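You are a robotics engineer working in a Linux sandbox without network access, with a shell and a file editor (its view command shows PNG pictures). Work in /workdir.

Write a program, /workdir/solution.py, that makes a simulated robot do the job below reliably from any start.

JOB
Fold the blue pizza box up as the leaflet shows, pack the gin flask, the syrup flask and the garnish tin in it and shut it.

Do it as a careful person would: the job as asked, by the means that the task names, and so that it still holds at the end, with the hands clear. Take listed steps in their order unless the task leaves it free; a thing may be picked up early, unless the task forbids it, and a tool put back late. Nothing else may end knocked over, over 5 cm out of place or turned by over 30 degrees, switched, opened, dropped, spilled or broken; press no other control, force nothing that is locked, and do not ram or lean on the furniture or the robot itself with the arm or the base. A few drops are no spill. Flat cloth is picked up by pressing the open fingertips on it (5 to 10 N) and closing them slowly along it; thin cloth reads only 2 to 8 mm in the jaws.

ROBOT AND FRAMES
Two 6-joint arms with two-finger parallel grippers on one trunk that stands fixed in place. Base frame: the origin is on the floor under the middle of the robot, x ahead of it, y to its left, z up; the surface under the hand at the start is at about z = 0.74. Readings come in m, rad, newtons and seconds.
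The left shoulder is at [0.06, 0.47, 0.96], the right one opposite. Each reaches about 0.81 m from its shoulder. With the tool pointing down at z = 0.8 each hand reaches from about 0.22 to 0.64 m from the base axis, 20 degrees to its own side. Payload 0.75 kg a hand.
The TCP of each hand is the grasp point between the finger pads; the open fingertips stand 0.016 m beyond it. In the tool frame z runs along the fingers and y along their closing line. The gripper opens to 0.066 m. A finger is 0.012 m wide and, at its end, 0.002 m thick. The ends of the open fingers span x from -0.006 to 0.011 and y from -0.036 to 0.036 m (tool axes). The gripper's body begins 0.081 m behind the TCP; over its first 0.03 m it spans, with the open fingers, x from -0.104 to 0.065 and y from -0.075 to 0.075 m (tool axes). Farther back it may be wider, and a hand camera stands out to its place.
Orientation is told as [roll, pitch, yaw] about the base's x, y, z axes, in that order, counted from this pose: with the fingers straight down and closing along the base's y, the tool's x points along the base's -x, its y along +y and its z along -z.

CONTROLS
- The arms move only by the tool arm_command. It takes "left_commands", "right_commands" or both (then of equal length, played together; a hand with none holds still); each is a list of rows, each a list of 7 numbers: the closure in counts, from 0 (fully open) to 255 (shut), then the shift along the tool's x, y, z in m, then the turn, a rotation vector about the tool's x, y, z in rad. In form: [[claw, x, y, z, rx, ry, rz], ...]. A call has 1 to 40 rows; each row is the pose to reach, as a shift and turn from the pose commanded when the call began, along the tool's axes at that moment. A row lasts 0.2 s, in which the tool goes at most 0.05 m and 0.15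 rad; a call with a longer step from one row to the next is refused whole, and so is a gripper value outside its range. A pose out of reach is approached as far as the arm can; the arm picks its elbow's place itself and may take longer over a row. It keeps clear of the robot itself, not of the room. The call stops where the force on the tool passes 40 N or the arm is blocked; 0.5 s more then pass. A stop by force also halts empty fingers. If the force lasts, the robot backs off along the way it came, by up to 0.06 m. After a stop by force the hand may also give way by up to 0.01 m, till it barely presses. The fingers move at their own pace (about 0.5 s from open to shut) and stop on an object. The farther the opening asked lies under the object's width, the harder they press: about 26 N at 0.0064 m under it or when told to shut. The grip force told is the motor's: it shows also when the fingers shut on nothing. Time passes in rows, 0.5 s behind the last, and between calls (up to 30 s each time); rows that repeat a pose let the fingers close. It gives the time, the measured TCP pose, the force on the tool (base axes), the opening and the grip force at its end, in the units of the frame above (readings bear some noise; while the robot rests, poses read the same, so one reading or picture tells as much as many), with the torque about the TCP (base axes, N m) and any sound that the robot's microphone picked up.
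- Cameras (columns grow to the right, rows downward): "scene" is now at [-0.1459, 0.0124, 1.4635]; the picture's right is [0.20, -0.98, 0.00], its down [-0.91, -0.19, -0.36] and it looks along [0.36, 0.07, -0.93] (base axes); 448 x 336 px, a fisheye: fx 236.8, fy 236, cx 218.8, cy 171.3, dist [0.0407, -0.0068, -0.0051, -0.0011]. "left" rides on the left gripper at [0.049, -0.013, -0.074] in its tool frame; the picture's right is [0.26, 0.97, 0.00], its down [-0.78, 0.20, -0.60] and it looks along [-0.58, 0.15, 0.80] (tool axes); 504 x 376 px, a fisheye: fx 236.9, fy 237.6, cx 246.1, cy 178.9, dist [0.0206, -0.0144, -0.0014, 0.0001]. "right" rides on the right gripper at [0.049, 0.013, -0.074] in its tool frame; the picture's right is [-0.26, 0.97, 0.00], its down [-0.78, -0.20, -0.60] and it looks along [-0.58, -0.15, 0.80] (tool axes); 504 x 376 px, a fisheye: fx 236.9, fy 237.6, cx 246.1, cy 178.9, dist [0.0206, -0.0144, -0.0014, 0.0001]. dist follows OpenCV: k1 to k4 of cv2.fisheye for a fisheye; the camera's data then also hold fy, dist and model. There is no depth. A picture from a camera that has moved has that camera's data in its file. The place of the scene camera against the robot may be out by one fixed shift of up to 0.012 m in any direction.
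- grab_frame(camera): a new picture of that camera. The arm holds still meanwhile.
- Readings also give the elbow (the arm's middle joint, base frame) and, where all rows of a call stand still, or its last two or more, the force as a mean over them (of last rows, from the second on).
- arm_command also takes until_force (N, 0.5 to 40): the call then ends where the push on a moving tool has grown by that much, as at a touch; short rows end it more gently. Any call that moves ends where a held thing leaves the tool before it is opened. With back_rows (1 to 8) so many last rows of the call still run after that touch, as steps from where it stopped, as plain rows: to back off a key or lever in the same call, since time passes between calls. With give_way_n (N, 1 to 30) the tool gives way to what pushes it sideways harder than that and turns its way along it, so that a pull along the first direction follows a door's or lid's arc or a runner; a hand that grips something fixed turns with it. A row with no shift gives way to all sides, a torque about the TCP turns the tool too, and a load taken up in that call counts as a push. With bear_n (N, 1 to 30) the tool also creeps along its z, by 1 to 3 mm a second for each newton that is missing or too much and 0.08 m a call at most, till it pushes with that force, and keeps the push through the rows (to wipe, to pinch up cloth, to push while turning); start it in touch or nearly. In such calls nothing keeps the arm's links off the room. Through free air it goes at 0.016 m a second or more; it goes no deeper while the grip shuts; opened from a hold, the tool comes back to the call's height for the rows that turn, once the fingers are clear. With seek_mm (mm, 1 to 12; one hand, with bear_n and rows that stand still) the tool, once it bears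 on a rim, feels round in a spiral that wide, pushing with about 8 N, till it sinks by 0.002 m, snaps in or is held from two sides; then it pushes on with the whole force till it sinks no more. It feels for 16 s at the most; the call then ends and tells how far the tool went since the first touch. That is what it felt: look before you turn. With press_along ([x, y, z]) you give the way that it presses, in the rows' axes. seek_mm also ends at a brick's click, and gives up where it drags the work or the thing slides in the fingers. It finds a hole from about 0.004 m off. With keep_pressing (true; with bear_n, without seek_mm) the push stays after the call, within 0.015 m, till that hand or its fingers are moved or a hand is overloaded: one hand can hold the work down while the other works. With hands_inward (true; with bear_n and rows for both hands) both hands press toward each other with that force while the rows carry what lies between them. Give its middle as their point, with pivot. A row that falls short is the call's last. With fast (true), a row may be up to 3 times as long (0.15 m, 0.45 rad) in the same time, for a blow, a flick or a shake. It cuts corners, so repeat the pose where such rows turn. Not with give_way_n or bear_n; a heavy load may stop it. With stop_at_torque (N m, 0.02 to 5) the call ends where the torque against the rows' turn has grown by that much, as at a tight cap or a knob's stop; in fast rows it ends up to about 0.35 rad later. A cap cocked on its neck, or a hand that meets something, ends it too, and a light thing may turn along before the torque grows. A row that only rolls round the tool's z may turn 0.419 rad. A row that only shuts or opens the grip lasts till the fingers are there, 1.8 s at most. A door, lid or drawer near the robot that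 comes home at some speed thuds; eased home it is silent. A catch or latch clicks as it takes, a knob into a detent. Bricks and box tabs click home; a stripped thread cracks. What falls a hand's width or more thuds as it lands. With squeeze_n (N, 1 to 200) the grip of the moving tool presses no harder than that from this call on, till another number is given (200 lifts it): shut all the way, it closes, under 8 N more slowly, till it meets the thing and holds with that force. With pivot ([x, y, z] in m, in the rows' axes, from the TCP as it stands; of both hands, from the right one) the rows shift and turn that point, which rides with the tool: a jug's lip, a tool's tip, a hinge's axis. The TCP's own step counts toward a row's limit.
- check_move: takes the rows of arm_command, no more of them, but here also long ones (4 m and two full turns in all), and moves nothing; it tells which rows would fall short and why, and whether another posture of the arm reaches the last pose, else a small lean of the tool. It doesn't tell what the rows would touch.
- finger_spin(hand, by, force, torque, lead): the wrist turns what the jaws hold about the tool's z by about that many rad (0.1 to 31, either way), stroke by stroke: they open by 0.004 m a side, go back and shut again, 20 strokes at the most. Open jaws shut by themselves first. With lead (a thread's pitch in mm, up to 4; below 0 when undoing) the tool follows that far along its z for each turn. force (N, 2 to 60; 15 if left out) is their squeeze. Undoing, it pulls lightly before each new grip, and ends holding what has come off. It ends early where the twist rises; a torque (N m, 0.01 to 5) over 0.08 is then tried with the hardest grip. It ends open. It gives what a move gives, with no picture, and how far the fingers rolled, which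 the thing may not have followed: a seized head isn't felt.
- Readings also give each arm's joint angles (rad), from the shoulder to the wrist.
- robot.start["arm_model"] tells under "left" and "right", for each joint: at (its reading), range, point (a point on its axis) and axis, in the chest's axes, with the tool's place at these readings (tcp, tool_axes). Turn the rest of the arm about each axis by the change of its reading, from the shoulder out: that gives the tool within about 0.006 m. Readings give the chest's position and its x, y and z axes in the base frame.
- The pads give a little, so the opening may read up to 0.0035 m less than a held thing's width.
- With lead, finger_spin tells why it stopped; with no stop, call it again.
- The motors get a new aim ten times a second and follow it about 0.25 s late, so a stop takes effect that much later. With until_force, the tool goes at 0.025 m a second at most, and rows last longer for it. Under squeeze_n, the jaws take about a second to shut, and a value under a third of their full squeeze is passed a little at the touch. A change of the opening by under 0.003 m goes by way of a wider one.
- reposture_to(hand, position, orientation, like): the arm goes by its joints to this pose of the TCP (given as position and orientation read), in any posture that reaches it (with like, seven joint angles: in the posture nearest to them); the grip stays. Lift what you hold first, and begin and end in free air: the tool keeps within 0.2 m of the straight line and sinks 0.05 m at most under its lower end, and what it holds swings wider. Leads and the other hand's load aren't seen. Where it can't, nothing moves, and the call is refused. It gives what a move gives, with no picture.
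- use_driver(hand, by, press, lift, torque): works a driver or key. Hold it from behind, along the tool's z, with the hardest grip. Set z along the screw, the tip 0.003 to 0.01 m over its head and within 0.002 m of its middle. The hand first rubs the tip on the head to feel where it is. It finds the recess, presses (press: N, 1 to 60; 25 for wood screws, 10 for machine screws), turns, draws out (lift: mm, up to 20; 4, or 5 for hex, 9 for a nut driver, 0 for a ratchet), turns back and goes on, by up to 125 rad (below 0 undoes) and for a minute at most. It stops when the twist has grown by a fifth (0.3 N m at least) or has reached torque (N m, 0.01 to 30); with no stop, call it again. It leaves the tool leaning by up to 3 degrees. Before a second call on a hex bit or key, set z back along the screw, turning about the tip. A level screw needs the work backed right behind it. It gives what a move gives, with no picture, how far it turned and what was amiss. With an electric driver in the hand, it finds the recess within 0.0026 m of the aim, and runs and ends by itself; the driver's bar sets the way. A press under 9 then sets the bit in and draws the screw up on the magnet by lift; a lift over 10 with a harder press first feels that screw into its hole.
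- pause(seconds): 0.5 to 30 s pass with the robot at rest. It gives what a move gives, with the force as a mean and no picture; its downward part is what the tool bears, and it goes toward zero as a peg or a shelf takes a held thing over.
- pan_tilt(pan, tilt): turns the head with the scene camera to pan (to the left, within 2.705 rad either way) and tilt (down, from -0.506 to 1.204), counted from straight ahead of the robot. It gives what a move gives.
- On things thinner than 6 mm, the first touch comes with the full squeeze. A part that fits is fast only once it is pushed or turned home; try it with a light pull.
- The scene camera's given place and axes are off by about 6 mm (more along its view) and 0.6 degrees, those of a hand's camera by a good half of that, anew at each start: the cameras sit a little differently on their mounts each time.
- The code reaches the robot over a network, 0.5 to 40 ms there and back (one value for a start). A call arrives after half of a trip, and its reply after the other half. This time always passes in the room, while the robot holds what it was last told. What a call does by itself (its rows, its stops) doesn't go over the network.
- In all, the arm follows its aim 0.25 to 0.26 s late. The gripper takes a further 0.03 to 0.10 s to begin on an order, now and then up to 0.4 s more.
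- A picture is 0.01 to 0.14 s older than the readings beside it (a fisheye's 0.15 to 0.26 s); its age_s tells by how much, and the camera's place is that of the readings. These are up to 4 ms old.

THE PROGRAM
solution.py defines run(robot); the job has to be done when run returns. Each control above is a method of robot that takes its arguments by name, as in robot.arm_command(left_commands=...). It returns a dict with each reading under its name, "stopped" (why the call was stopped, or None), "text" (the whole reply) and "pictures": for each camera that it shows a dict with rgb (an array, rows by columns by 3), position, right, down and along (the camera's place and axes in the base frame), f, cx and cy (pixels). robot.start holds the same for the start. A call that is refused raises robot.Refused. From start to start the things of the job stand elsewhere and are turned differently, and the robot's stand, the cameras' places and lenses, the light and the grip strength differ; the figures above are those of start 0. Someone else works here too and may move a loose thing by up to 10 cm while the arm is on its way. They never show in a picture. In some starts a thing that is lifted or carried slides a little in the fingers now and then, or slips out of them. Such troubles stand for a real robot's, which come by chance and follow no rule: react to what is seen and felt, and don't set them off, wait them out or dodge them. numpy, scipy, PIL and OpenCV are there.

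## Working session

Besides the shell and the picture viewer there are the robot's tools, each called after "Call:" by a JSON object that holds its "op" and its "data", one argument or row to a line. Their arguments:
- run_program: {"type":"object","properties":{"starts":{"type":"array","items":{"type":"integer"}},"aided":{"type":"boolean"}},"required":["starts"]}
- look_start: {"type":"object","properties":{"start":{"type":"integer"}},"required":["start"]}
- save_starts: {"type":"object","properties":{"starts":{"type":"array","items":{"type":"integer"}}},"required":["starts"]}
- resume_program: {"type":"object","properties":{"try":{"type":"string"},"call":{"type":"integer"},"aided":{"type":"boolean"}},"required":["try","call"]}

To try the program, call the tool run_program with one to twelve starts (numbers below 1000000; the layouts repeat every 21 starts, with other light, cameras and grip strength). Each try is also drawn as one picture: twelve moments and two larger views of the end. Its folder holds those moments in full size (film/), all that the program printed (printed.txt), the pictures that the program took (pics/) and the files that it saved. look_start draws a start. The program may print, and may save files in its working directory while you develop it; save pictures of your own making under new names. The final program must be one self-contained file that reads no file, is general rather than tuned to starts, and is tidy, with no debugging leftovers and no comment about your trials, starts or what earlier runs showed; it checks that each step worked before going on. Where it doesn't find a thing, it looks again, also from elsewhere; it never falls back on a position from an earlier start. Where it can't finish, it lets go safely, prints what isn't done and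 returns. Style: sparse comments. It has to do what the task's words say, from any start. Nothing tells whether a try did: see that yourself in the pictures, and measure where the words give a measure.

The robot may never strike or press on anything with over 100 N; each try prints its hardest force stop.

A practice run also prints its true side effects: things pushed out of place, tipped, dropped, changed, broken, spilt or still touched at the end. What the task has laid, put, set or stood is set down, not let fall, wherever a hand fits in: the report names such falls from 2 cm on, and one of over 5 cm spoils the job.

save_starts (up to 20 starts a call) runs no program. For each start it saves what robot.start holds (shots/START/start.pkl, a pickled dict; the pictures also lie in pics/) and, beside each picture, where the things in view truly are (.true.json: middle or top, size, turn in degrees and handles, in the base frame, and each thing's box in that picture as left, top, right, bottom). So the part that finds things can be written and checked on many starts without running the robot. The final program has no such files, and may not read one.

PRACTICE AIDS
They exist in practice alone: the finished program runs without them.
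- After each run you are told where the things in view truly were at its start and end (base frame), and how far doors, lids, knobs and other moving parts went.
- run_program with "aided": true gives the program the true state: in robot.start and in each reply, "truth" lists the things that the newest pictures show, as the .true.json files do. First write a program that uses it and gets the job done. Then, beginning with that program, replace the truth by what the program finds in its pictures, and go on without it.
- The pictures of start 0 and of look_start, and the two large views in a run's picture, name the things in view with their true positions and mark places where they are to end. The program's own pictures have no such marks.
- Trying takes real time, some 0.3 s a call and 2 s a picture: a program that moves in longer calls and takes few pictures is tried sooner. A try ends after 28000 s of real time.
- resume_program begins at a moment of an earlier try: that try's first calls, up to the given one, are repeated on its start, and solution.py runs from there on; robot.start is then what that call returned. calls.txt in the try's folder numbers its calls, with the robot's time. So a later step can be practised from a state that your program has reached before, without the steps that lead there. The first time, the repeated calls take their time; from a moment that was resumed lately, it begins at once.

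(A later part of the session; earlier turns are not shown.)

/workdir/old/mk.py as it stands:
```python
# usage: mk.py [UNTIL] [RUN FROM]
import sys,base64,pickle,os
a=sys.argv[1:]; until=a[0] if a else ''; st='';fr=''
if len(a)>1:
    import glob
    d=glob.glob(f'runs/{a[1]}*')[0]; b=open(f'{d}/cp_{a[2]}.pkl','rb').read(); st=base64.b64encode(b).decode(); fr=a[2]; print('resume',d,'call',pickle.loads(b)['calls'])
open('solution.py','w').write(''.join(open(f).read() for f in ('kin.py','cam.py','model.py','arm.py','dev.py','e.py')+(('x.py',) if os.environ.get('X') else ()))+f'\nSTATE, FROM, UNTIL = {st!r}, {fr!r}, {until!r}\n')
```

```bash
cd /workdir && cat arm.py core.py
```

```text
TABLE = 0.74
OPEN = 0.066
FRICTION = np.array([3, 20, 9, 5, 5, 5]) / 1000
SAG = np.array([0, 14, -2, 0, 12, 0]) / 1000
YIELD = np.array([5.5, 3.5, 2.3, 10, 8, 40]) / 1000
LOW = np.array([-3.0, -1.75, 0.25, -3.0, -1.8, -3.0])
HIGH = np.array([3.0, 1.18, 3.0, 3.0, 2.15, 3.0])


class Failed(Exception):
    pass


def blend(A, B, k):
    return pose(A[:3, 3] + (B[:3, 3] - A[:3, 3]) * k, A[:3, :3] @ expR(logR(A[:3, :3].T @ B[:3, :3]) * k))


def apart(A, B):
    return np.linalg.norm(A[:3, 3] - B[:3, 3]), np.linalg.norm(logR(A[:3, :3].T @ B[:3, :3]))


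def up(dz):
    return pose([0, 0, dz])


def claw(opening):
    return int(round(255 * (1 - np.clip(opening / OPEN, 0, 1))))


def hand(tip, R, y=0.0):
    """The TCP pose that puts a fingertip, y mm along the closing line, at tip (mm)."""
    return pose(np.array(tip) / 1000 - R @ [0.0035, y / 1000, 0.016], R)


def aim(heading, roll=0, pitch=0):
    """Fingers down, closing along the heading; roll leans the hand along that line, pitch across it."""
    return Rz(D(heading - 90)) @ R0 @ Rx(-D(roll)) @ Ry(-D(pitch))


def axes(y, z):
    y = np.array(y, float) / np.linalg.norm(y)
    z = z - y * (y @ z)
    z /= np.linalg.norm(z)
    return np.c_[np.cross(y, z), y, z]


def effort(h, T):
    q = ik(h, T)
    if q is None or (q < LOW + 0.1).any() or (q > HIGH - 0.1).any() or q[4] < 0.25:
        return math.inf
    d = np.linalg.norm(T[:3, 3] - T[:3, 2] * L3 - shoulder(h))
    return (max(0, d - 0.55) / 0.02) ** 2 + (max(0, 0.3 - d) / 0.05) ** 2 + 0.1 * q[5] ** 2 if d < 0.595 else math.inf


def drawn_in(h, T):
    w = T[:3, 3] - T[:3, 2] * L3 - shoulder(h)
    k = min(1, math.sqrt(max(0.0, 0.597 ** 2 - w[2] ** 2)) / math.hypot(*w[:2]))
    return pose(w * [k - 1, k - 1, 0]) @ T


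class Arm:
    """One arm: keeps the commanded pose and leads the joints by their friction and sag."""

    def __init__(self, rig, h):
        self.rig, self.h = rig, h
        self.trim = np.zeros(6)
        self.sync()
        self.sent = fk(h, self.q - SAG / 2)
        self.grip = claw(self.opening())
        self.mount = mount_guess(h)
        self.finger(0)

    def sync(self):
        self.want = self.sent = self.read()
        self.q = ik(self.h, self.want, q6(self.rig.last, self.h))
        self.lead, self.force = np.zeros(6), np.zeros(3)

    def finger(self, y):
        """Names the fingertip that works next, by its place on the closing line in mm."""
        self.spot = np.array([0.0035, y / 1000, 0.016])

    def read(self):
        r = self.rig.last
        return pose(r[self.h + '_position'], rpy2R(r[self.h + '_orientation']))

    def tip(self, frame):
        return apply(np.linalg.inv(frame) @ self.read(), self.spot) * 1000

    def opening(self):
        return self.rig.last[self.h + '_opening']

    def squeeze(self):
        return self.rig.last[self.h + '_grasp_force']

    def solve(self, T, near=None):
        q = ik(self.h, T, self.q if near is None else near)
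        return q if q is not None and (q > LOW).all() and (q < HIGH).all() else None

    def strain(self, q, force):
        """How far the joints give when the fingertip pushes with this force."""
        R, J = fk(self.h, q, True)
        return YIELD * (J.T @ np.r_[force, np.cross(R @ self.spot, force)])

    def command(self):
        return fk(self.h, self.q + self.lead * FRICTION - SAG + self.trim + self.strain(self.q, self.force))

    def check(self, poses):
        start, q = self.want, self.q
        for T in poses:
            for k in np.linspace(0, 1, 9)[1:]:
                q = self.solve(blend(start, T, k), q)
                if q is None:
                    raise Failed('the %s hand cannot reach %s' % (self.h, np.round(T[:3, 3], 3)))
            start = T

    def plan(self, T, opening, push, step, turn):
        """Commanded poses and claw values along the straight way to T."""
        out, start, F0, F = [], self.want, self.force, np.array(push, float)
        d, a = apart(start, T)
        n = max(1, math.ceil(max(d / step, a / turn, np.linalg.norm(F - F0) / 4) - 1e-6))
        self.grip = self.grip if opening is None else claw(opening)
        for k in range(1, n + 1):
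            q = ik(self.h, blend(start, T, k / n), self.q)
            self.lead = np.clip(self.lead + (q - self.q) / 0.003 + self.strain(q, (F - F0) / n) / 0.006, -1, 1)
            self.q, self.force = q, F0 + (F - F0) * k / n
            out.append((self.command(), self.grip))
        self.want = T
        return out

    def spaced(self, plan):
        out, last = [], self.sent
        for C, grip in plan:
            d, a = apart(last, C)
            n = max(1, math.ceil(max(d / 0.048, a / 0.145)))
            out += [(blend(last, C, k / n), grip) for k in range(1, n + 1)]
            last = C
        return out

    def rows(self, plan):
        inv = np.linalg.inv(self.sent)
        self.sent = plan[-1][0]
        return [[grip, *map(float, (inv @ C)[:3, 3]), *map(float, logR((inv @ C)[:3, :3]))] for C, grip in plan]

    def move(self, *poses, opening=None, push=(0, 0, 0), step=0.03, turn=0.1, hold=0):
        self.check(poses)
        opening, push = (v if isinstance(v, list) else [v] * len(poses) for v in (opening, push))
        plan = [row for leg in zip(poses, opening, push) for row in self.plan(*leg, step, turn)]
        play({self: plan + plan[-1:] * hold})

    def go(self, T, opening=None, clear=0.05):
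        """Rises, crosses by the joints above all that stands in the way, and comes down to T."""
        H = cv2.dilate(self.rig.heights(), np.ones((9, 9)))
        q1 = ik(self.h, T)
        if q1 is None:
            raise Failed('the %s hand cannot reach %s' % (self.h, np.round(T[:3, 3], 3)))
        n = 1 + int(np.abs(q1 - self.q).max() / 0.14)
        way = [fk(self.h, q) for q in np.linspace(self.q, q1, 3 * n + 1)]
        least = [P[2, 3] + max(0.02 - clearance(H, P, OPEN), TABLE + clear - apply(P, [0, 0, 0.016])[2]) for P in way]
        way = [drawn_in(self.h, up(max(0, z - P[2, 3])) @ P) for P, z in zip(way, maximum_filter1d(least, 5))][::3]
        self.move(*way, T, opening=[None] + [opening] * (n + 1), step=0.04, turn=0.14)

    def rise(self, dz=0.03):
        self.move(up(dz) @ self.want, step=0.012)

    def jaws(self, opening, hold=2):
        self.grip = claw(opening)
        play({self: [(self.sent, self.grip)] * hold})

    def pinch(self, least=0.001, most=0.006):
        self.jaws(0, 4)
        if not least < self.opening() < most:
            raise Failed('the %s hand missed its hold' % self.h)

    def rest(self):
        """Drops the lead: the joints' friction keeps the pose and the push."""
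        self.lead = np.zeros(6)
        play({self: [(self.command(), self.grip)]})

    def settle(self, T, tol=0.0015):
        """Goes to T in free air and takes out what the readings show is left."""
        self.move(T, step=0.02)
        for _ in range(3):
            now = self.read()
            d, a = apart(now, T)
            if d < tol and a < 6 * tol:
                break
            q = ik(self.h, now, self.q)
            sent = ik(self.h, self.sent, q)
            self.trim = np.clip(sent - q + SAG - self.lead * FRICTION, -0.025, 0.025)
            self.want, self.q = now, q
            self.move(T)

    def camera(self, loaded=False):
        self.rig.pause(0.5)
        cam = Cam(self.rig.frame(self.h))
        C = self.read() @ self.mount
        cam.p, cam.R = C[:3, 3], C[:3, :3]
        cam.view = clear_view(cam, self.h, self.opening(), loaded)
        return cam


def play(plans):
    """Sends the arms' plans in step. A card that only brushes the jaws counts as a lost load: that stop is passed over."""
    while any(plans.values()):
        plans = {a: a.spaced(plan) for a, plan in plans.items()}
        n = max(map(len, plans.values()))
        plans = {a: [plan[k * len(plan) // n] for k in range(n)] for a, plan in plans.items()}
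        r = next(iter(plans)).rig.send(**{a.h + '_commands': a.rows(plan[:40]) for a, plan in plans.items()})
        stop, done = r['stopped'] or '', 40
        if 'held thing' in stop:
            done = int(re.search(r'row (\d+)', stop)[1]) - 1
            for a, plan in plans.items():
                a.sent = a.read()
                plan.insert(done, (blend(a.sent, plan[done][0], 0.5), plan[done][1]))
        elif stop or 'out of reach' in r['text']:
            for a in plans:
                a.sync()
            raise Failed(stop or 'an arm was held back')
        plans = {a: plan[done:] for a, plan in plans.items()}


def together(legs, step=0.01):
    """Moves both arms leg by leg in step; legs maps each arm to its poses and its push."""
    plans = {a: [] for a in legs}
    for a, (poses, _) in legs.items():
        a.check(poses)
    for leg in zip(*(poses for poses, _ in legs.values())):
        parts = [a.plan(T, None, legs[a][1], step, 0.1) for a, T in zip(legs, leg)]
        n = max(map(len, parts))
        for plan, part in zip(plans.values(), parts):
            plan += [part[k * len(part) // n] for k in range(n)]
    play(plans)


FAR, NEAR = ('side', 1), ('side', -1)
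PARK = {'left': pose([0.26, 0.27, 1.1], R0), 'right': pose([0.25, -0.42, 1.08], R0)}
VIEWS = [(-0.2, 0.95), (0.3, 1.05), (-0.6, 0.85)]
HAND_ERROR = (0.005, 0.005, 0.004, 0.03, 0.03, 0.03)


def heading(T):
    return math.degrees(math.atan2(T[1, 0], T[0, 0]))


class Job:
    """The robot, and what is known of the room, the box and the items."""

    def __init__(self, robot):
        self.robot, self.last = robot, robot.start
        self.left, self.right = Arm(self, 'left'), Arm(self, 'right')
        self.B = self.table = self.held = self.view = None
        self.angles, self.doubt, self.options = dict.fromkeys(PANELS, 0.0), {}, [{}]
        self.items, self.shift, self.clicks = {}, np.zeros(3), 0
        self.room = np.float32(0.11 * (GRID[..., 0] < 0.19))

    def note(self, reply):
        self.last = reply
        self.clicks += sum(line.count('click') for line in reply['text'].split('\n') if line.startswith('heard'))
        return reply

    def send(self, **rows):
        return self.note(self.robot.arm_command(**rows))

    def pause(self, seconds):
        self.note(self.robot.pause(seconds=seconds))

    def frame(self, name):
        return self.robot.grab_frame(camera=name)['pictures'][name]

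    def scene(self, view=VIEWS[0]):
        if view != self.view:
            self.last, self.view = self.robot.pan_tilt(pan=view[0], tilt=view[1]), view
            self.pause(0.5)
        cam = Cam(self.frame('scene'))
        cam.p, cam.view = cam.p + self.shift, clear_view(cam, 'scene')
        return cam

    def park(self, *arms):
        for a in arms or (self.left, self.right):
            if apart(a.want, PARK[a.h])[0] > 0.02:
                a.go(PARK[a.h], OPEN)

    def heights(self, without=None):
        H = self.room.copy()
        for option in self.options if self.B is not None else []:
            H = np.maximum(H, box_heights(self.B, {**self.angles, **option}))
        for name, T in self.items.items():
            if name != without:
                H = np.maximum(H, np.float32(0.027 * paint([footprint(ITEMS[name], T)])))
        return H

    def expect(self, *options, doubt=8):
        """Notes the angles that the coming move may leave, the likeliest first."""
        self.options = list(options)
        self.angles.update(options[0])
        self.doubt.update(dict.fromkeys(options[0], doubt))

    def match(self, cam, places, slack, error, about, share, **kw):
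        fits = []
        for B, option in itertools.product(places, self.options):
            with contextlib.suppress(Failed):
                fits.append(Sight(cam, B, {**self.angles, **option}, self.doubt, (slack, slack, 4 * slack), error, about, **kw))
        best = max(fits, key=lambda s: s.score, default=None)
        if best is None or best.found < max(20, share * best.shown) or best.odd > 40:
            return None
        self.B = best.place
        if all(min(best.spread[k] for k in option) < 5 for option in self.options if option):
            self.options = [{}]
        for k in set(self.doubt) - set(self.options[0]):
            self.angles[k], self.doubt[k] = best.angles[k], max(3, best.spread[k])
        return best

    def look(self, a, needed=True, loaded=False):
        """The box's pose as this hand sees it from where it is, which takes out the arm's own error."""
        cam = a.camera(loaded)
        for slack in (0.005, 0.015):
            best = self.match(cam, [self.B], slack, HAND_ERROR, a.read()[:3, 3], 0.65)
            if best:
                return best.B
        if needed:
            raise Failed('the box is not where it was')
        return self.B

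    def watch(self, radius=0.0, view=VIEWS[0]):
        """Fits the box to the head camera's picture, searching within the radius; tells whether it was there."""
        cam, places = self.scene(view), [self.B]
        for option in self.options if radius else []:
            places += find_box(cam, self.B, {**self.angles, **option}, [range(-48, 49, 6)], radius)
        return self.match(cam, places, 0.006, (0,) * 6, self.B[:3, 3], 0.45, gap=3, reaches=(12, 6)) is not None

    def survey(self):
        """With both arms out of the way, finds the box and the items anew."""
        self.park()
        if not any(self.watch(0.16, view) for view in VIEWS):
            raise Failed('the box is not to be seen')
        self.items = {}
        for view in VIEWS:
            self.items = {**find_items(self.scene(view), self.table), **self.items}
            if len(self.items) == len(ITEMS):
                return
        for x, y in ((0.33, 0.17), (0.45, 0.1)):
            self.left.go(pose([x, y, 0.93], aim(-90, 0, -10)), OPEN)
            self.items = {**find_items(self.left.camera(), self.table), **self.items}
        self.park()

    def let_go(self):
        """Opens both hands and draws them back the way their fingers point."""
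        self.held = None
        for a in self.right, self.left:
            with contextlib.suppress(Failed):
                if apart(a.want, PARK[a.h])[0] > 0.02:
                    if a.opening() < 0.025:
                        a.jaws(0.03)
                    a.move(a.want @ up(-0.05 - 0.05 * (a.want[2, 2] > -0.5)), step=0.012)
        self.park()


def map_table(g, cam):
    top = table_top(cam)
    depth = CELL * leaflet(cam, top & ~paint(box_shapes(g.B, {}), 0.02)).cumsum(0)
    g.room = np.maximum(g.room, np.float32(np.minimum(0.28, 2.7 * depth)))
    g.table = top & (depth == 0)


def find_things(g):
    """Finds the blank from the head, sets the head camera right by a hand's look at it, and maps the table."""
    g.park()
    for a in g.left, g.right:
        a.mount = fit_mount(a.h, [g.robot.start['pictures'][a.h], g.frame(a.h)])
    for view in VIEWS:
        cam = g.scene(view)
        places = find_box(cam, planar(0.42, -0.1, 0), {}, (range(-90, 90, 6), range(90, 270, 6)), 0.35)
        fits = [Sight(cam, B, {}, {}, (0.008, 0.008, 0.05), (0, 0, 0.008, 0, 0, 0), B[:3, 3], gap=3, reaches=(12, 6)) for B in places]
        g.B = max(fits, key=lambda s: s.score).place
        if max(s.found for s in fits) > 40:
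            break
    a, middle = g.right, apply(g.B, [0, -0.06, 0])
    a.go(pose([np.clip(middle[0], 0.32, 0.42), middle[1], TABLE + 0.15], aim(0)), OPEN)
    near_by = g.match(a.camera(), [s.place for s in fits], 0.018, HAND_ERROR, a.read()[:3, 3], 0.65)
    if not near_by:
        raise Failed('the blank is not to be seen')
    g.shift += g.B[:3, 3] - min(fits, key=lambda s: apart(s.place, g.B)[1]).B[:3, 3]
    g.park()
    map_table(g, g.scene())
    g.survey()
```

```bash
cd /workdir && cat fold.py main.py dev.py mk.py
```

```text
FLAT, NEAR_PLACE, EAR_PLACE, FRONT_PLACE, LID_PLACE = (0.36, -0.14, -5), (0.415, -0.115, -8), (0.36, -0.125, 0), (0.36, -0.108, 3), (0.36, -0.035, 0)


def station(place):
    return planar(place[0], place[1], D(place[2]))


def is_at(g, place, within=0.015, turned=7):
    d, a = apart(g.B, station(place))
    return d < within and a < D(turned)


def leaning(g, a, x, y, lean):
    v = apply(np.linalg.inv(g.B), shoulder(a.h))[:2] - np.array([x, y]) / 1000
    return aim(math.degrees(math.atan2(v[1], v[0])) - math.copysign(72, lean), 0, lean)


def press(g, a, x, y, R, force=20, opening=OPEN, z=3):
    a.finger(0)
    a.go(g.B @ hand([x, y, z + 37], R), OPEN, 0.04)
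    B = g.look(a, needed=False)
    a.move(B @ hand([x, y, z + 17], R), opening=opening)
    a.settle(B @ hand([x, y, z + 9], R), 0.004)
    a.move(B @ hand([x, y, z - 2], R), step=0.004)
    a.move(a.want, push=(0, 0, -force))
    a.rest()


def drag_goal(g):
    d, turn = apart(g.B, station(FLAT))
    return blend(g.B, station(FLAT), min(1, D(45) / max(turn, 1e-6)))


def drag(g):
    """Slides the flat blank to its working place under the pressed fingertips."""
    goal, touches = drag_goal(g), {}
    H = cv2.dilate(g.room, np.ones((9, 9)))
    for a, ys, leans in (g.right, (-40, -120, -180, -240), (0,)), (g.left, (60, 120, 175), (20, 30, 38)):
        def cost(way):
            ends = [B @ hand([*way[:2], 0], way[2]) for B in (g.B, goal)]
            free = all(clearance(H, up(0.008) @ T, OPEN) > 0 and g.table[spots(apply(T, [[0, 0.04, 0], [0, -0.04, 0]]))].all() for T in ends)
            return sum(effort(a.h, T) for T in ends) - abs(way[1]) / 150 + abs(way[0]) / 200 if free else math.inf

        best = min([(x, y, R) for x in (-45, 0, 45) for y in ys for lean in leans
                    for R in ([leaning(g, a, x, y, lean)] if lean else [aim(0), aim(180)])], key=cost)
        if cost(best) < math.inf:
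            touches[a] = best
    if g.right not in touches:
        raise Failed('the blank is out of reach')
    if len(touches) < 2 or apart(g.B, goal)[1] < D(4):
        touches, goal = {g.right: touches[g.right]}, pose(goal[:3, 3], g.B[:3, :3])
    for a, way in touches.items():
        press(g, a, *way, 9)
    way = [blend(g.B, goal, k / 6) @ np.linalg.inv(g.B) for k in range(1, 7)]
    together({a: ([M @ a.want for M in way], (0, 0, -9)) for a in touches}, 0.006)
    g.B = goal
    for a in touches:
        a.rise()
    g.park()
    g.watch(0.1)


def take_wall(g, y):
    a = g.right
    H = lambda z: hand([91.5 + 24 * cos(g.angles[FAR]), y, z], aim(0))
    a.finger(0)
    a.go(g.B @ H(72), 0.04)
    B = g.look(a)
    a.move(B @ H(24), step=0.01)
    a.pinch()
    return a.want


def slide(g, a, place):
    """Moves the box, held by a wall, to the place; gives that motion."""
    M = station(place) @ np.linalg.inv(g.B)
    a.move(up(0.003) @ a.want, up(0.003) @ M @ a.want, M @ a.want, step=0.008, turn=0.04)
    g.B = station(place)


def bring(g, place):
    if not is_at(g, place, 0.012, 5):
        g.park(g.left)
        take_wall(g, -50)
        slide(g, g.right, place)
        g.right.jaws(0.03)
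        g.right.rise(0.05)


def crack(g, part, place, then):
    """Starts a stiff crease: one hand pins the panel by its hinge while the other tips the base up by the far wall."""
    a, pin = g.right, g.left
    g.park(pin)
    take_wall(g, -50 if part == NEAR else -60)
    slide(g, a, place)
    B, held = g.B, np.linalg.inv(g.B) @ a.want
    if part == NEAR:
        press(g, pin, -106, 20, aim(180, 0, -22), opening=0.004)
        turn, most, rest = lambda t: twist([0, 0, 0, 0, -D(t), 0], [-0.0915, 0, 0]), 42, 18
    else:
        press(g, pin, 0, 111, aim(180, 0, -25), opening=0.004)
        turn, most, rest = lambda t: twist([0, 0, 0, -D(t), 0, 0], [0, 0.0965, 0]), 36, 15
    tip = apply(held, a.spot)
    arc = lambda t: B @ hand(apply(turn(t), tip) * 1000, turn(t / 2 if part == NEAR else t * 0.3)[:3, :3] @ aim(0))
    g.expect({part: rest}, {part: 0}, doubt=5)
    a.move(*map(arc, range(6, most + 1, 6)), step=0.012)
    g.pause(6)
    a.move(*map(arc, range(most - 6, 17, -6)), step=0.012)
    pin.rise(0.07)
    g.park(pin)
    a.move(*map(arc, (12, 6, 0)), step=0.012)
    g.B = B
    if then != place:
        slide(g, a, then)
    a.jaws(0.03)
    a.rise(0.05)
    a.go(g.B @ (hand([-120, -20, 70], aim(180, 0, 0)) if part == NEAR else hand([0, 110, 110], aim(0, 0, -25))), OPEN)
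    g.look(a)


def scoop(g, a, E):
    """Works a fingertip against the flat side's cut edge and lifts it by friction, feeling for a slip."""
    H = lambda t, lean, out, dz: B @ E @ hand([51.3 * cos(t) + out, 0, 51.3 * sin(t) + dz + 3 * sin(lean)], aim(0, -lean), 30)
    F = lambda inward, lift: (B @ E)[:3, :3] @ [-inward, 0, lift]
    for _ in range(4):
        B = g.B
        a.go(H(0, 2, 8, 30), 0.06, 0.03)
        a.settle(H(0, 2, 7, 12))
        B = g.look(a)
        if g.angles[FAR] > 8:
            return None
        a.move(H(0, 2, 5, 4), H(0, 2, 5, -2), step=0.004, push=[F(0, 0), F(0, -4)])
        B = B @ up(a.tip(B)[2] / 1000)
        for k in range(2):
            a.move(H(0, 2 + 2 * k, -1, -1), step=0.003, push=F(11, -5))
            a.move(H(0, 20, -1, -1), turn=0.04, push=F(11, -6))
            a.move(H(0, 20, 3, -1), H(0, 4 + 3 * k, 4, -1), step=0.003, turn=0.05, push=F(-2, -4))
        a.move(H(0, 7, -1, -1), step=0.003, push=F(12, -5))
        more = 2
        for t, lean, deep, push, lift in (2, 12, 0, 10, 0), (6, 18, 0, 10, 1), (12, 20, 0, 10, 2), (20, 20, 0, 10, 1), (32, 18, 1, 9, 0), (45, 12, 3, 7, 0):
            a.move(H(t, lean, -1, -deep), push=F(push + more, lift), step=0.003, turn=0.05)
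            felt = 2 * a.squeeze()
            if felt < 0.15 * push:
                break
            more = np.clip(more + 0.8 * (push - felt), -3, 8) if push > 9 else more / 2
        else:
            a.move(H(60, 8, -1, -4), H(75, 4, 0, -10), push=[F(7, 0), F(5, 0)], step=0.004)
            return B
        a.rise(0.01)
        g.expect({FAR: 0}, {FAR: max(0, t / 2 - 5)}, doubt=4)
    raise Failed('the side slips off the fingertip')


def fold_side(g, s):
    a, pin, part = g.right, g.left, ('side', s)
    if s < 0:
        bring(g, NEAR_PLACE)
    a.go(g.B @ hand([110 * s, -80, 80], aim(90 - 90 * s)), OPEN)
    press(g, pin, *((-45, 0, leaning(g, pin, -45, 0, -35)) if s > 0 else (10, 15, aim(198, 0, -33))))
    E = pose([0.0915 * s, -0.02, 0], Rz(D(90 - 90 * s)))
    H = lambda t, lean, out, dz: B @ E @ hand([51.3 * cos(t) + out, 0, 51.3 * sin(t) + dz], aim(0, -lean), 30)
    F = lambda inward, lift: (B @ E)[:3, :3] @ [-inward, 0, lift]
    a.finger(30)
    B = scoop(g, a, E) if s > 0 and g.angles[part] <= 8 else None
    if B is None:
        B = g.B
        a.go(H(g.angles[part], 5, 8, 20), 0.06)
        B, t0 = g.look(a), g.angles[part]
        deep = min(12, 51.3 * sin(t0) - 1)
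        a.move(H(t0, 5, 8, -deep), H(t0, 8, -1, -deep), push=[F(0, 0), F(3, 0)], step=0.005)
        a.move(*[H(t, 8 if t < 65 else 4, -1, -10) for t in np.linspace(t0, max(t0, 75), 6)[1:]], push=F(4, 0.5), step=0.004)
    g.expect({part: 92}, {part: 70}, {part: 40}, {part: 10})
    for e in 1, -1:
        g.angles['ear', s, e], g.doubt['ear', s, e] = -28, 14
    r = lambda t: 36 + max(0, t - 100) / 9
    arc = lambda t: B @ E @ hand([r(t) * cos(t) + 1.5 * sin(t), -25 * s, r(t) * sin(t) + 1.5 - 1.5 * cos(t)], aim(0, 0, 6 - 6 * s), 14)
    a.move(arc(90), opening=0.028, push=F(5, 0), step=0.005)
    a.finger(14)
    way = np.linspace(90, 155, 7)[1:]
    a.move(*map(arc, way), push=[F(5 * sin(t), 5 * cos(t)) for t in way], step=0.006)
    g.expect({part: 135})
    B, t = g.look(a, needed=False), 155
    g.expect({part: 92}, {part: 70}, {part: 40}, {part: 10})
    for _ in range(8):
        x, _, z = a.tip(B @ E)
        reached = math.degrees(math.atan2(z - 1.5, x) + math.asin(1.5 / math.hypot(x, z - 1.5)))
        if reached > 154.5:
            break
        t += min(6, 157.5 - reached)
        a.move(arc(t), push=F(5 * sin(t), 5 * cos(t)), step=0.002, hold=3)
    a.force = a.force / 2
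    a.rest()
    g.pause(12)
    a.move(*[up(-0.003 * (t < 125)) @ arc(t) for t in np.linspace(150, 80, 6)[1:]], step=0.008)
    a.rise(0.045)
    pin.rise()
    g.park(pin)
    a.go(g.B @ hand([70 * s, -20, 90], aim(90 - 90 * s)), OPEN)
    g.look(a)


EARS = [('ear', s, e) for e in (1, -1) for s in (1, -1)]


def fold_ears(g):
    a = g.right
    bring(g, EAR_PLACE)
    press(g, g.left, 0, 180, aim(180, 0, -30), 8)
    a.finger(0)
    for part in EARS:
        _, s, e = part
        if g.angles[part] > 75:
            continue
        lean = lambda t: -14 * np.clip(1 - t / 70, 0, 1) * (s > 0 < e)
        P = lambda t, z=34: B @ pose([0.0915 * s, 0.0932 * e, 0], Rz(D(t * s * e))) @ hand([0, 30 * e, z], aim(0 if s * e > 0 else 180, 0, lean(t)))
        B = g.B
        a.go(P(max(-25, g.angles[part]), 68), 0.05)
        B, t0 = g.look(a), max(-30, g.angles[part] + 6)
        a.move(P(t0, 68), P(t0), step=0.01)
        a.pinch()
        g.expect({part: 85}, {part: 45}, {part: t0})
        a.move(*map(P, np.linspace(t0, 146, 12)[1:]), turn=0.09)
        g.pause(10)
        a.move(*map(P, np.linspace(146, 90, 5)), turn=0.12)
        a.jaws(0.02)
        a.move(P(90, 68), P(90, 85), opening=[None, OPEN], step=0.015)
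        g.look(a, needed=False)
    g.left.rise()


def raise_front(g):
    a, E = g.left, pose([-0.015, 0.0965, 0], Rz(D(90)))
    H = lambda t, lean, out, dz, y=30: B @ E @ hand([105.5 * cos(t) + out, 0, 105.5 * sin(t) + dz], aim(0, -lean), y)
    F = lambda inward, lift: (B @ E)[:3, :3] @ [-inward, 0, lift]
    B = g.B
    a.finger(30)
    a.go(H(g.angles['front'], 20, 12, 20), 0.06)
    B, t0 = g.look(a), g.angles['front']
    deep = min(16, 105.5 * sin(t0) - 2)
    g.expect({'front': 44}, {'front': t0}, doubt=6)
    a.move(H(t0, 20, 16, -deep), H(t0, 24, -6, -deep), step=0.008)
    a.move(*[H(t, 32 - t / 2.5, -6, -16) for t in np.linspace(t0, 50, 5)[1:]], push=F(1, 1), step=0.006)
    a.move(H(60, 8, -3, -16), H(72, 8, 0, -16), H(85, 8, 1, -16, 22), H(95, 8, 1, -16, 14), opening=[0.06, 0.06, 0.044, 0.028], push=F(3, 0), step=0.006)
    g.pause(8)
    a.move(*[H(t, 8, 2, -14, 14) for t in (80, 65, 50, 40)], H(40, 8, 10, 35, 14), step=0.012)


ROLLED = {'front': 90, 'top': 81, 'inner': 98}


def roll_front(g):
    """Raises the front wall and rolls the inner wall over the ears till its tabs click into the base."""
    a, pin, E = g.left, g.right, pose([-0.02, 0, 0], Rz(D(90)))
    bring(g, FRONT_PLACE)
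    press(g, pin, -10, -20, aim(0, 0, -33))
    if g.angles['front'] < 33:
        raise_front(g)

    def H(front, top, inner=0, out=0, dz=0):
        way = max(front + top + inner, 102)
        y, z = apply(panel_frames({'front': front, 'top': top, 'inner': inner})['inner'], [0, 0.202, 0])[1:] * 1000
        return B @ E @ hand([y - 28 * cos(way) + out, 0, z - 28 * sin(way) + dz], aim(0, -20, 10), -36)

    def squeeze(y, z, lean, less=None, **kw):
        width = (98 - y) / cos(lean)
        a.finger(-width / 2)
        a.move(B @ E @ hand([y - 3, 0, z], aim(0, -lean, 10), -width / 2), opening=None if less is None else (width - less) / 1000, **kw)

    F = lambda force, way: B[:3, :3] @ [0, -force * sin(way), force * cos(way)]
    B = g.B
    a.finger(-36)
    a.go(H(*map(g.angles.get, ROLLED), 12, 50), OPEN)
    B = g.look(a)
    f0, t0, i0 = map(g.angles.get, ROLLED)
    if f0 < 30:
        raise Failed('the front wall fell back')
    g.expect(ROLLED, {'front': 52, 'top': 57, 'inner': 34}, {'front': f0, 'top': t0, 'inner': i0}, doubt=6)
    a.move(H(f0, t0, i0, 12, 50), H(f0, t0, i0, 12), H(f0, t0, i0), step=0.008)
    a.move(*[H(f, t0, i0) for f in np.linspace(f0, 92, 5)[1:]], push=F(2, 90), step=0.008)
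    way = [t for t in (12, 25, 40, 55, 70) if t > t0] + [90]
    a.move(*[H(92, t) for t in way], push=[F(8, 90 + t) for t in way], step=0.005)
    for y, z, lean in (60, 46, 20), (63, 34, 14), (67, 22, 7), (71, 14, 0):
        squeeze(y, z, lean, 0, push=(0, 0, -11), step=0.003)
    for _ in range(5):
        if a.tip(B)[2] < 9.5:
            break
        z -= min(4, a.tip(B)[2] - 7.5)
        squeeze(y, z, 0, push=(0, 0, -11), step=0.001, hold=1)
    z = a.tip(B)[2]
    for y, less in (77, 5), (83, 5), (89, 9):
        squeeze(y, z, 0, less, push=(0, 0, -5), step=0.003, hold=2)
    squeeze(y, z - 3, 0, push=(0, 0, -15), hold=1)
    squeeze(y, z - 3, -8, push=(0, 0, -15), turn=0.04)
    g.pause(3)
    a.move(B @ E @ hand([88, 0, 8], aim(0, 0, 10), -3.5), opening=0.03, hold=1)
    a.jaws(OPEN)
    a.rise(0.08)
    pin.rise(0.07)
    g.park(pin)
    a.go(g.B @ hand([0, 70, 90], aim(90, 0, 10)))
    g.look(a)
    g.angles.update({part: 88 for part in EARS if rolled(g)})


def rolled(g):
    return g.angles['front'] > 80 and g.angles['top'] + g.angles['inner'] > 160


def seat_tabs(g):
    """Presses the rolled wall down from above, and squeezes it if that does not click the tabs home."""
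    a = g.left
    press(g, a, 0, 92, aim(180, 0, -15), 18, z=54)
    a.rise()
    for x in 45, -45:
        if g.clicks < 2:
            H = lambda z, lean=0: B @ hand([x, 92, z], aim(90, -lean, 10))
            B = g.B
            a.go(H(75), 0.05)
            B = g.look(a)
            a.move(H(75), H(12), step=0.012)
            a.jaws(0.004, 4)
            a.move(H(10), H(10, -8), push=(0, 0, -15), turn=0.04)
            a.jaws(0.03)
            a.rise(0.07)


def past(part, least):
    return lambda g: g.angles[part] >= least


def roomy(step):
    """The step, after a look that nothing has come into the box's way."""
    def both(g):
        g.survey()
        make_room(g)
        step(g)
    return both


STEPS = [
    ('find the blank', lambda g: g.table is not None, find_things),
    ('lay the blank ready', lambda g: is_at(g, FLAT, 0.02, 8), lambda g: (make_room(g), drag(g))),
    ('fold up the far side', past(FAR, 87), lambda g: (make_room(g), fold_side(g, 1))),
    ('crease the near side', past(NEAR, 10), roomy(lambda g: crack(g, NEAR, NEAR_PLACE, NEAR_PLACE))),
    ('fold up the near side', past(NEAR, 87), lambda g: fold_side(g, -1)),
    ('turn the ears in', lambda g: min(map(g.angles.get, EARS)) > 75, fold_ears),
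    ('crease the front wall', past('front', 9), roomy(lambda g: crack(g, 'front', EAR_PLACE, FRONT_PLACE))),
    ('roll the front wall over', rolled, roll_front),
    ('click the tabs home', lambda g: g.clicks >= 2, seat_tabs),
    ('fold up the back wall', past('back', 25), fold_back),
    ('fold the far wing', past(('wing', 1), 44), lambda g: fold_wing(g, 1)),
    ('fold the near wing', past(('wing', -1), 44), lambda g: fold_wing(g, -1)),
    ('fold the flap', past('flap', 55), fold_flap),
    ('set the flap', past('flap', 94), flatten_flap),
    *[('pack the ' + name, lambda g, name=name: packed(g, name), lambda g, name=name: pack(g, name)) for name in ITEMS],
    ('shut the lid', lambda g: opened(g) > 172, shut),
]


def attempt(g, done, step):
    """Tries the step till it is seen done, starting afresh from a new look after each mishap."""
    trouble = None
    for _ in range(5):
        try:
            if trouble:
                g.let_go()
                if g.table is not None:
                    g.options.reverse()
                    g.angles.update(g.options[0])
                    g.survey()
                trouble = None
            if not done(g):
                step(g)
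            if done(g):
                return None
        except (Failed, g.robot.Refused) as error:
            trouble = str(error)
    return trouble or 'it does not stay as it should'


def run(robot):
    g = Job(robot)
    for k, (_, done, step) in enumerate(STEPS):
        trouble = attempt(g, done, step)
        if trouble:
            with contextlib.suppress(Failed, robot.Refused):
                g.let_go()
            print('Not done: %s (%s).' % (', '.join(what for what, _, _ in STEPS[k:]), trouble))
            return
    print('The box is folded, packed and shut.')


# ---------------- development harness
import pickle, base64, builtins, sys, traceback, time, zlib
np.set_printoptions(suppress=True, linewidth=220, precision=1)
NAMES = {'left side': ('side', 1), 'right side': ('side', -1), 'front wall': 'front', 'wall top': 'top', 'inner wall': 'inner', 'back wall': 'back', 'lid': 'lid', 'lid flap': 'flap',
         'left lid wing': ('wing', 1), 'right lid wing': ('wing', -1), 'left front ear': ('ear', 1, 1), 'left back ear': ('ear', 1, -1), 'right front ear': ('ear', -1, 1), 'right back ear': ('ear', -1, -1)}
def short(k): return k if isinstance(k, str) else k[0][0] + ''.join('+' if s > 0 else '-' for s in k[1:])
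def say(*a):
    with open('out.txt', 'a') as f: builtins.print(*a, file=f)
def where():
    f, out = sys._getframe(1), []
    while f:
        n = f.f_lineno
        for name, lo, hi in SPANS:
            if lo < n <= hi and f.f_code.co_filename == where.__code__.co_filename and f.f_code.co_name not in ('send', 'pause', 'frame', '<lambda>', 'both', '<genexpr>'): out.append('%s:%d' % (f.f_code.co_name, n - lo))
        f = f.f_back
    return '<'.join(out[:2])
class Spy:
    def __init__(s, robot):
        s.robot, s.start, s.Refused = robot, robot.start, robot.Refused
        s.st = dict(calls=0, true={}, told={}, B=None, tb=None, things={}, start=None); s.log = []; s.g = None
    def note(s, r, kind, kw):
        st = s.st
        for t in r.get('truth', []):
            n = t['name'].replace('blue pizza box ', ''); st['things'][n] = t
            if 'now' in t and n in NAMES: st['true'][NAMES[n]] = t['now']
            if n == 'blue pizza box': st['B'] = planar(*t['centre'][:2], D(t['yaw'] - 180)); st['tb'] = (round(t['centre'][0] * 1000), round(t['centre'][1] * 1000), round(t['yaw'] % 360 - 180), t['tilt'])
        now = {k: round(v, 1 if abs(v) < 4 else None) for k, v in st['true'].items()}
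        ch = ['%s=%s' % (short(k), v) for k, v in now.items() if abs(v - st['told'].get(k, 0)) > (0.9 if abs(v) < 4 else 1.5)]
        st['told'].update({k: v for k, v in now.items() if '%s=%s' % (short(k), v) in ch})
        pos = {'box': st['tb'], **{n[:3]: (*[round(c * 1000) for c in t['centre'][:2]], round(t['yaw']), t['tilt'], round(t['centre'][2] * 1000 - 740)) for n, t in st['things'].items() if n in ITEMS}}
        for n, v in pos.items():
            if v and (n not in st['told'] or np.abs(np.subtract(v, st['told'][n])).max() > 2): ch.append('%s=%s' % (n, ','.join(map(str, v)))); st['told'][n] = v
        x = ''
        for h in SIDE:
            if h + '_commands' in kw and st['B'] is not None and s.g:
                T = pose(r[h + '_position'], rpy2R(r[h + '_orientation']))
                x += ' %s%s o%.0f f%.1f' % (h[0], np.round(apply(np.linalg.inv(st['B']) @ T, getattr(s.g, h).spot) * 1000).astype(int).tolist(), r[h + '_opening'] * 1000, r[h + '_grasp_force'])
        extra = [l[:160] for l in r.get('text', '').split('\n') if l and not l.startswith(('t:', 'left_', 'right_', 'left joints', 'right joints', 'chest', 'head', 'stops so far'))] if kind in ('arm_command', 'pause') else []
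        if kind == 'arm_command' or ch or extra: say('#%d %s%s' % (st['calls'], where(), x.replace(', ', ' ')), *ch, *['!' + e for e in extra])
    def __getattr__(s, kind):
        def call(**kw):
            r = getattr(s.robot, kind)(**kw); s.st['calls'] += 1; s.note(r, kind, kw)
            return {k: v for k, v in r.items() if k != 'truth'}
        return call
    def picture(s, cam, **kw):
        d = dict(vars(cam)); d['rgb'] = cv2.imencode('.png', cam.rgb)[1]; d['view'] = zlib.compress(np.uint8(cam.view).tobytes())
        s.log.append(dict(call=s.st['calls'], cam=d, where=where(), true=dict(s.st['true']), trueB=s.st['B'], things=dict(s.st['things']), **kw))
def spy_on(spy):
    match, items, fit1 = Job.match, find_items, fit_item
    def m(g, cam, places, slack, error, about, share, **kw):
        args = dict(places=places, slack=slack, error=error, about=about, kw=kw, angles=dict(g.angles), doubt=dict(g.doubt), options=list(g.options)); before = dict(g.angles)
        b = match(g, cam, places, slack, error, about, share, **kw); st = spy.st
        spy.picture(cam, args=args, fit=b and (b.B, b.angles))
        x = 'NO MATCH'
        if b:
            x = '%d/%d odd%.0f' % (b.found, b.shown, b.odd)
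            if st['B'] is not None:
                X = apply(np.linalg.inv(b.B), about); e = lambda B: np.round((apply(B, X) - apply(st['B'], X)) * 1000).astype(int).tolist()
                x += ' local%s world%s %.0f' % (e(b.B), np.round((b.place - st['B'])[:2, 3] * 1000).astype(int).tolist(), (heading(b.place) - heading(st['B']) + 180) % 360 - 180)
            x += ' ' + ' '.join('%s:%.0f(%s)' % (short(k), g.angles[k], '%.0f' % st['true'][k] if k in st['true'] else '?') for k in g.doubt if k in args['options'][0] or abs(g.angles[k] - st['true'].get(k, g.angles[k])) > 5) + (' UNSURE' if g.options[0] else '')
        say('   see #%d %s %s' % (st['calls'], where(), x.replace(', ', ' ')))
        return b
    def err(n, T):
        t = spy.st['things'].get(n)
        return '%s%s' % (n[:3], [round(v) for v in ((*(T[:2, 3] - t['centre'][:2]) * 1000, ((heading(T) - t['yaw'] + 180) % 360 - 180) * ('tin' not in n)) if t else (*T[:2, 3] * 1000, heading(T)))])
    def fi(cam, allowed):
        out = items(cam, allowed); spy.picture(cam, items=out)
        say('   items #%d' % spy.st['calls'], where(), *[err(n, T).replace(', ', ' ') for n, T in out.items()]); return out
    def f1(cam, name, T):
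        out = fit1(cam, name, T); spy.log[-1]['item'] = (name, out); say('   item', err(name, out).replace(', ', ' ')); return out
    Job.match = m; globals().update(find_items=fi, fit_item=f1)
    Failed.__init__ = lambda e, *a: (Exception.__init__(e, *a), say('   FAILED', where(), *a) if 'out of view' not in a[0] else 0)[0]
def run(robot):
    spy = Spy(robot); spy_on(spy); g = Job(spy); spy.g = g; first = 0
    if STATE:
        st = pickle.loads(zlib.decompress(base64.b64decode(STATE))); first = st.pop('step'); spy.st = st.pop('spy')
        for h in SIDE: vars(getattr(g, h)).update(st.pop(h))
        vars(g).update(st)
    else: spy.note(robot.start, 'start', {})
    try:
        for k, (what, done, step) in list(enumerate(STEPS))[first:]:
            st = {n: v for n, v in vars(g).items() if n not in ('robot', 'last', 'left', 'right')}
            st.update({h: {n: v for n, v in vars(getattr(g, h)).items() if n != 'rig'} for h in SIDE}, step=k, spy=spy.st)
            pickle.dump(st, open('cp_%d.pkl' % k, 'wb')); say('-- %d %s: call %d t %.0f' % (k, what, spy.st['calls'], g.last['t']))
            if k == UNTIL: break
            def counted(g, n=[0]):
                n[0] += 1
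                if n[0] > TRIES: raise KeyboardInterrupt
                step(g)
            trouble = attempt(g, done, counted)
            if trouble: say('GAVE UP', what, trouble); break
        else: say('-- DONE t %.0f' % g.last['t'])
    except KeyboardInterrupt: say('GAVE UP', what, 'tries')
    except Exception: say('CRASH', traceback.format_exc())
    finally:
        spy.grab_frame(camera='scene'); say('END', ' '.join('%s=%.0f' % (short(k), v) for k, v in spy.st['true'].items()))
        pickle.dump(spy.log, open('log.pkl', 'wb'))
# usage: mk.py final | mk.py UNTIL TRIES [RUN STEP]
import sys,base64,pickle,glob,zlib
FILES=('kin.py','cam.py','model.py','arm.py','see.py','core.py','fold.py','lid.py','items.py','main.py')
def source(dev=True):
    src='';spans=[]
    for f in FILES:
        n=src.count('\n'); src+=open(f).read()
        if f in FILES[5:9]: spans.append((f,n,src.count('\n')))
    return src+(open('dev.py').read()+f'\nSPANS = {spans!r}\n' if dev else '')
if __name__=='__main__':
    a=sys.argv[1:]; st=''
    if a[0]=='final': open('solution.py','w').write(source(False)); sys.exit()
    if len(a)>2:
        d=glob.glob(f'runs/{a[2]}*')[0]; b=open(f'{d}/cp_{a[3]}.pkl','rb').read(); st=base64.b64encode(zlib.compress(b)).decode(); print('resume',d,'call',pickle.loads(b)['spy']['calls'])
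    open('solution.py','w').write(source()+f'STATE, UNTIL, TRIES = {st!r}, {int(a[0])}, {int(a[1])}\n')
```

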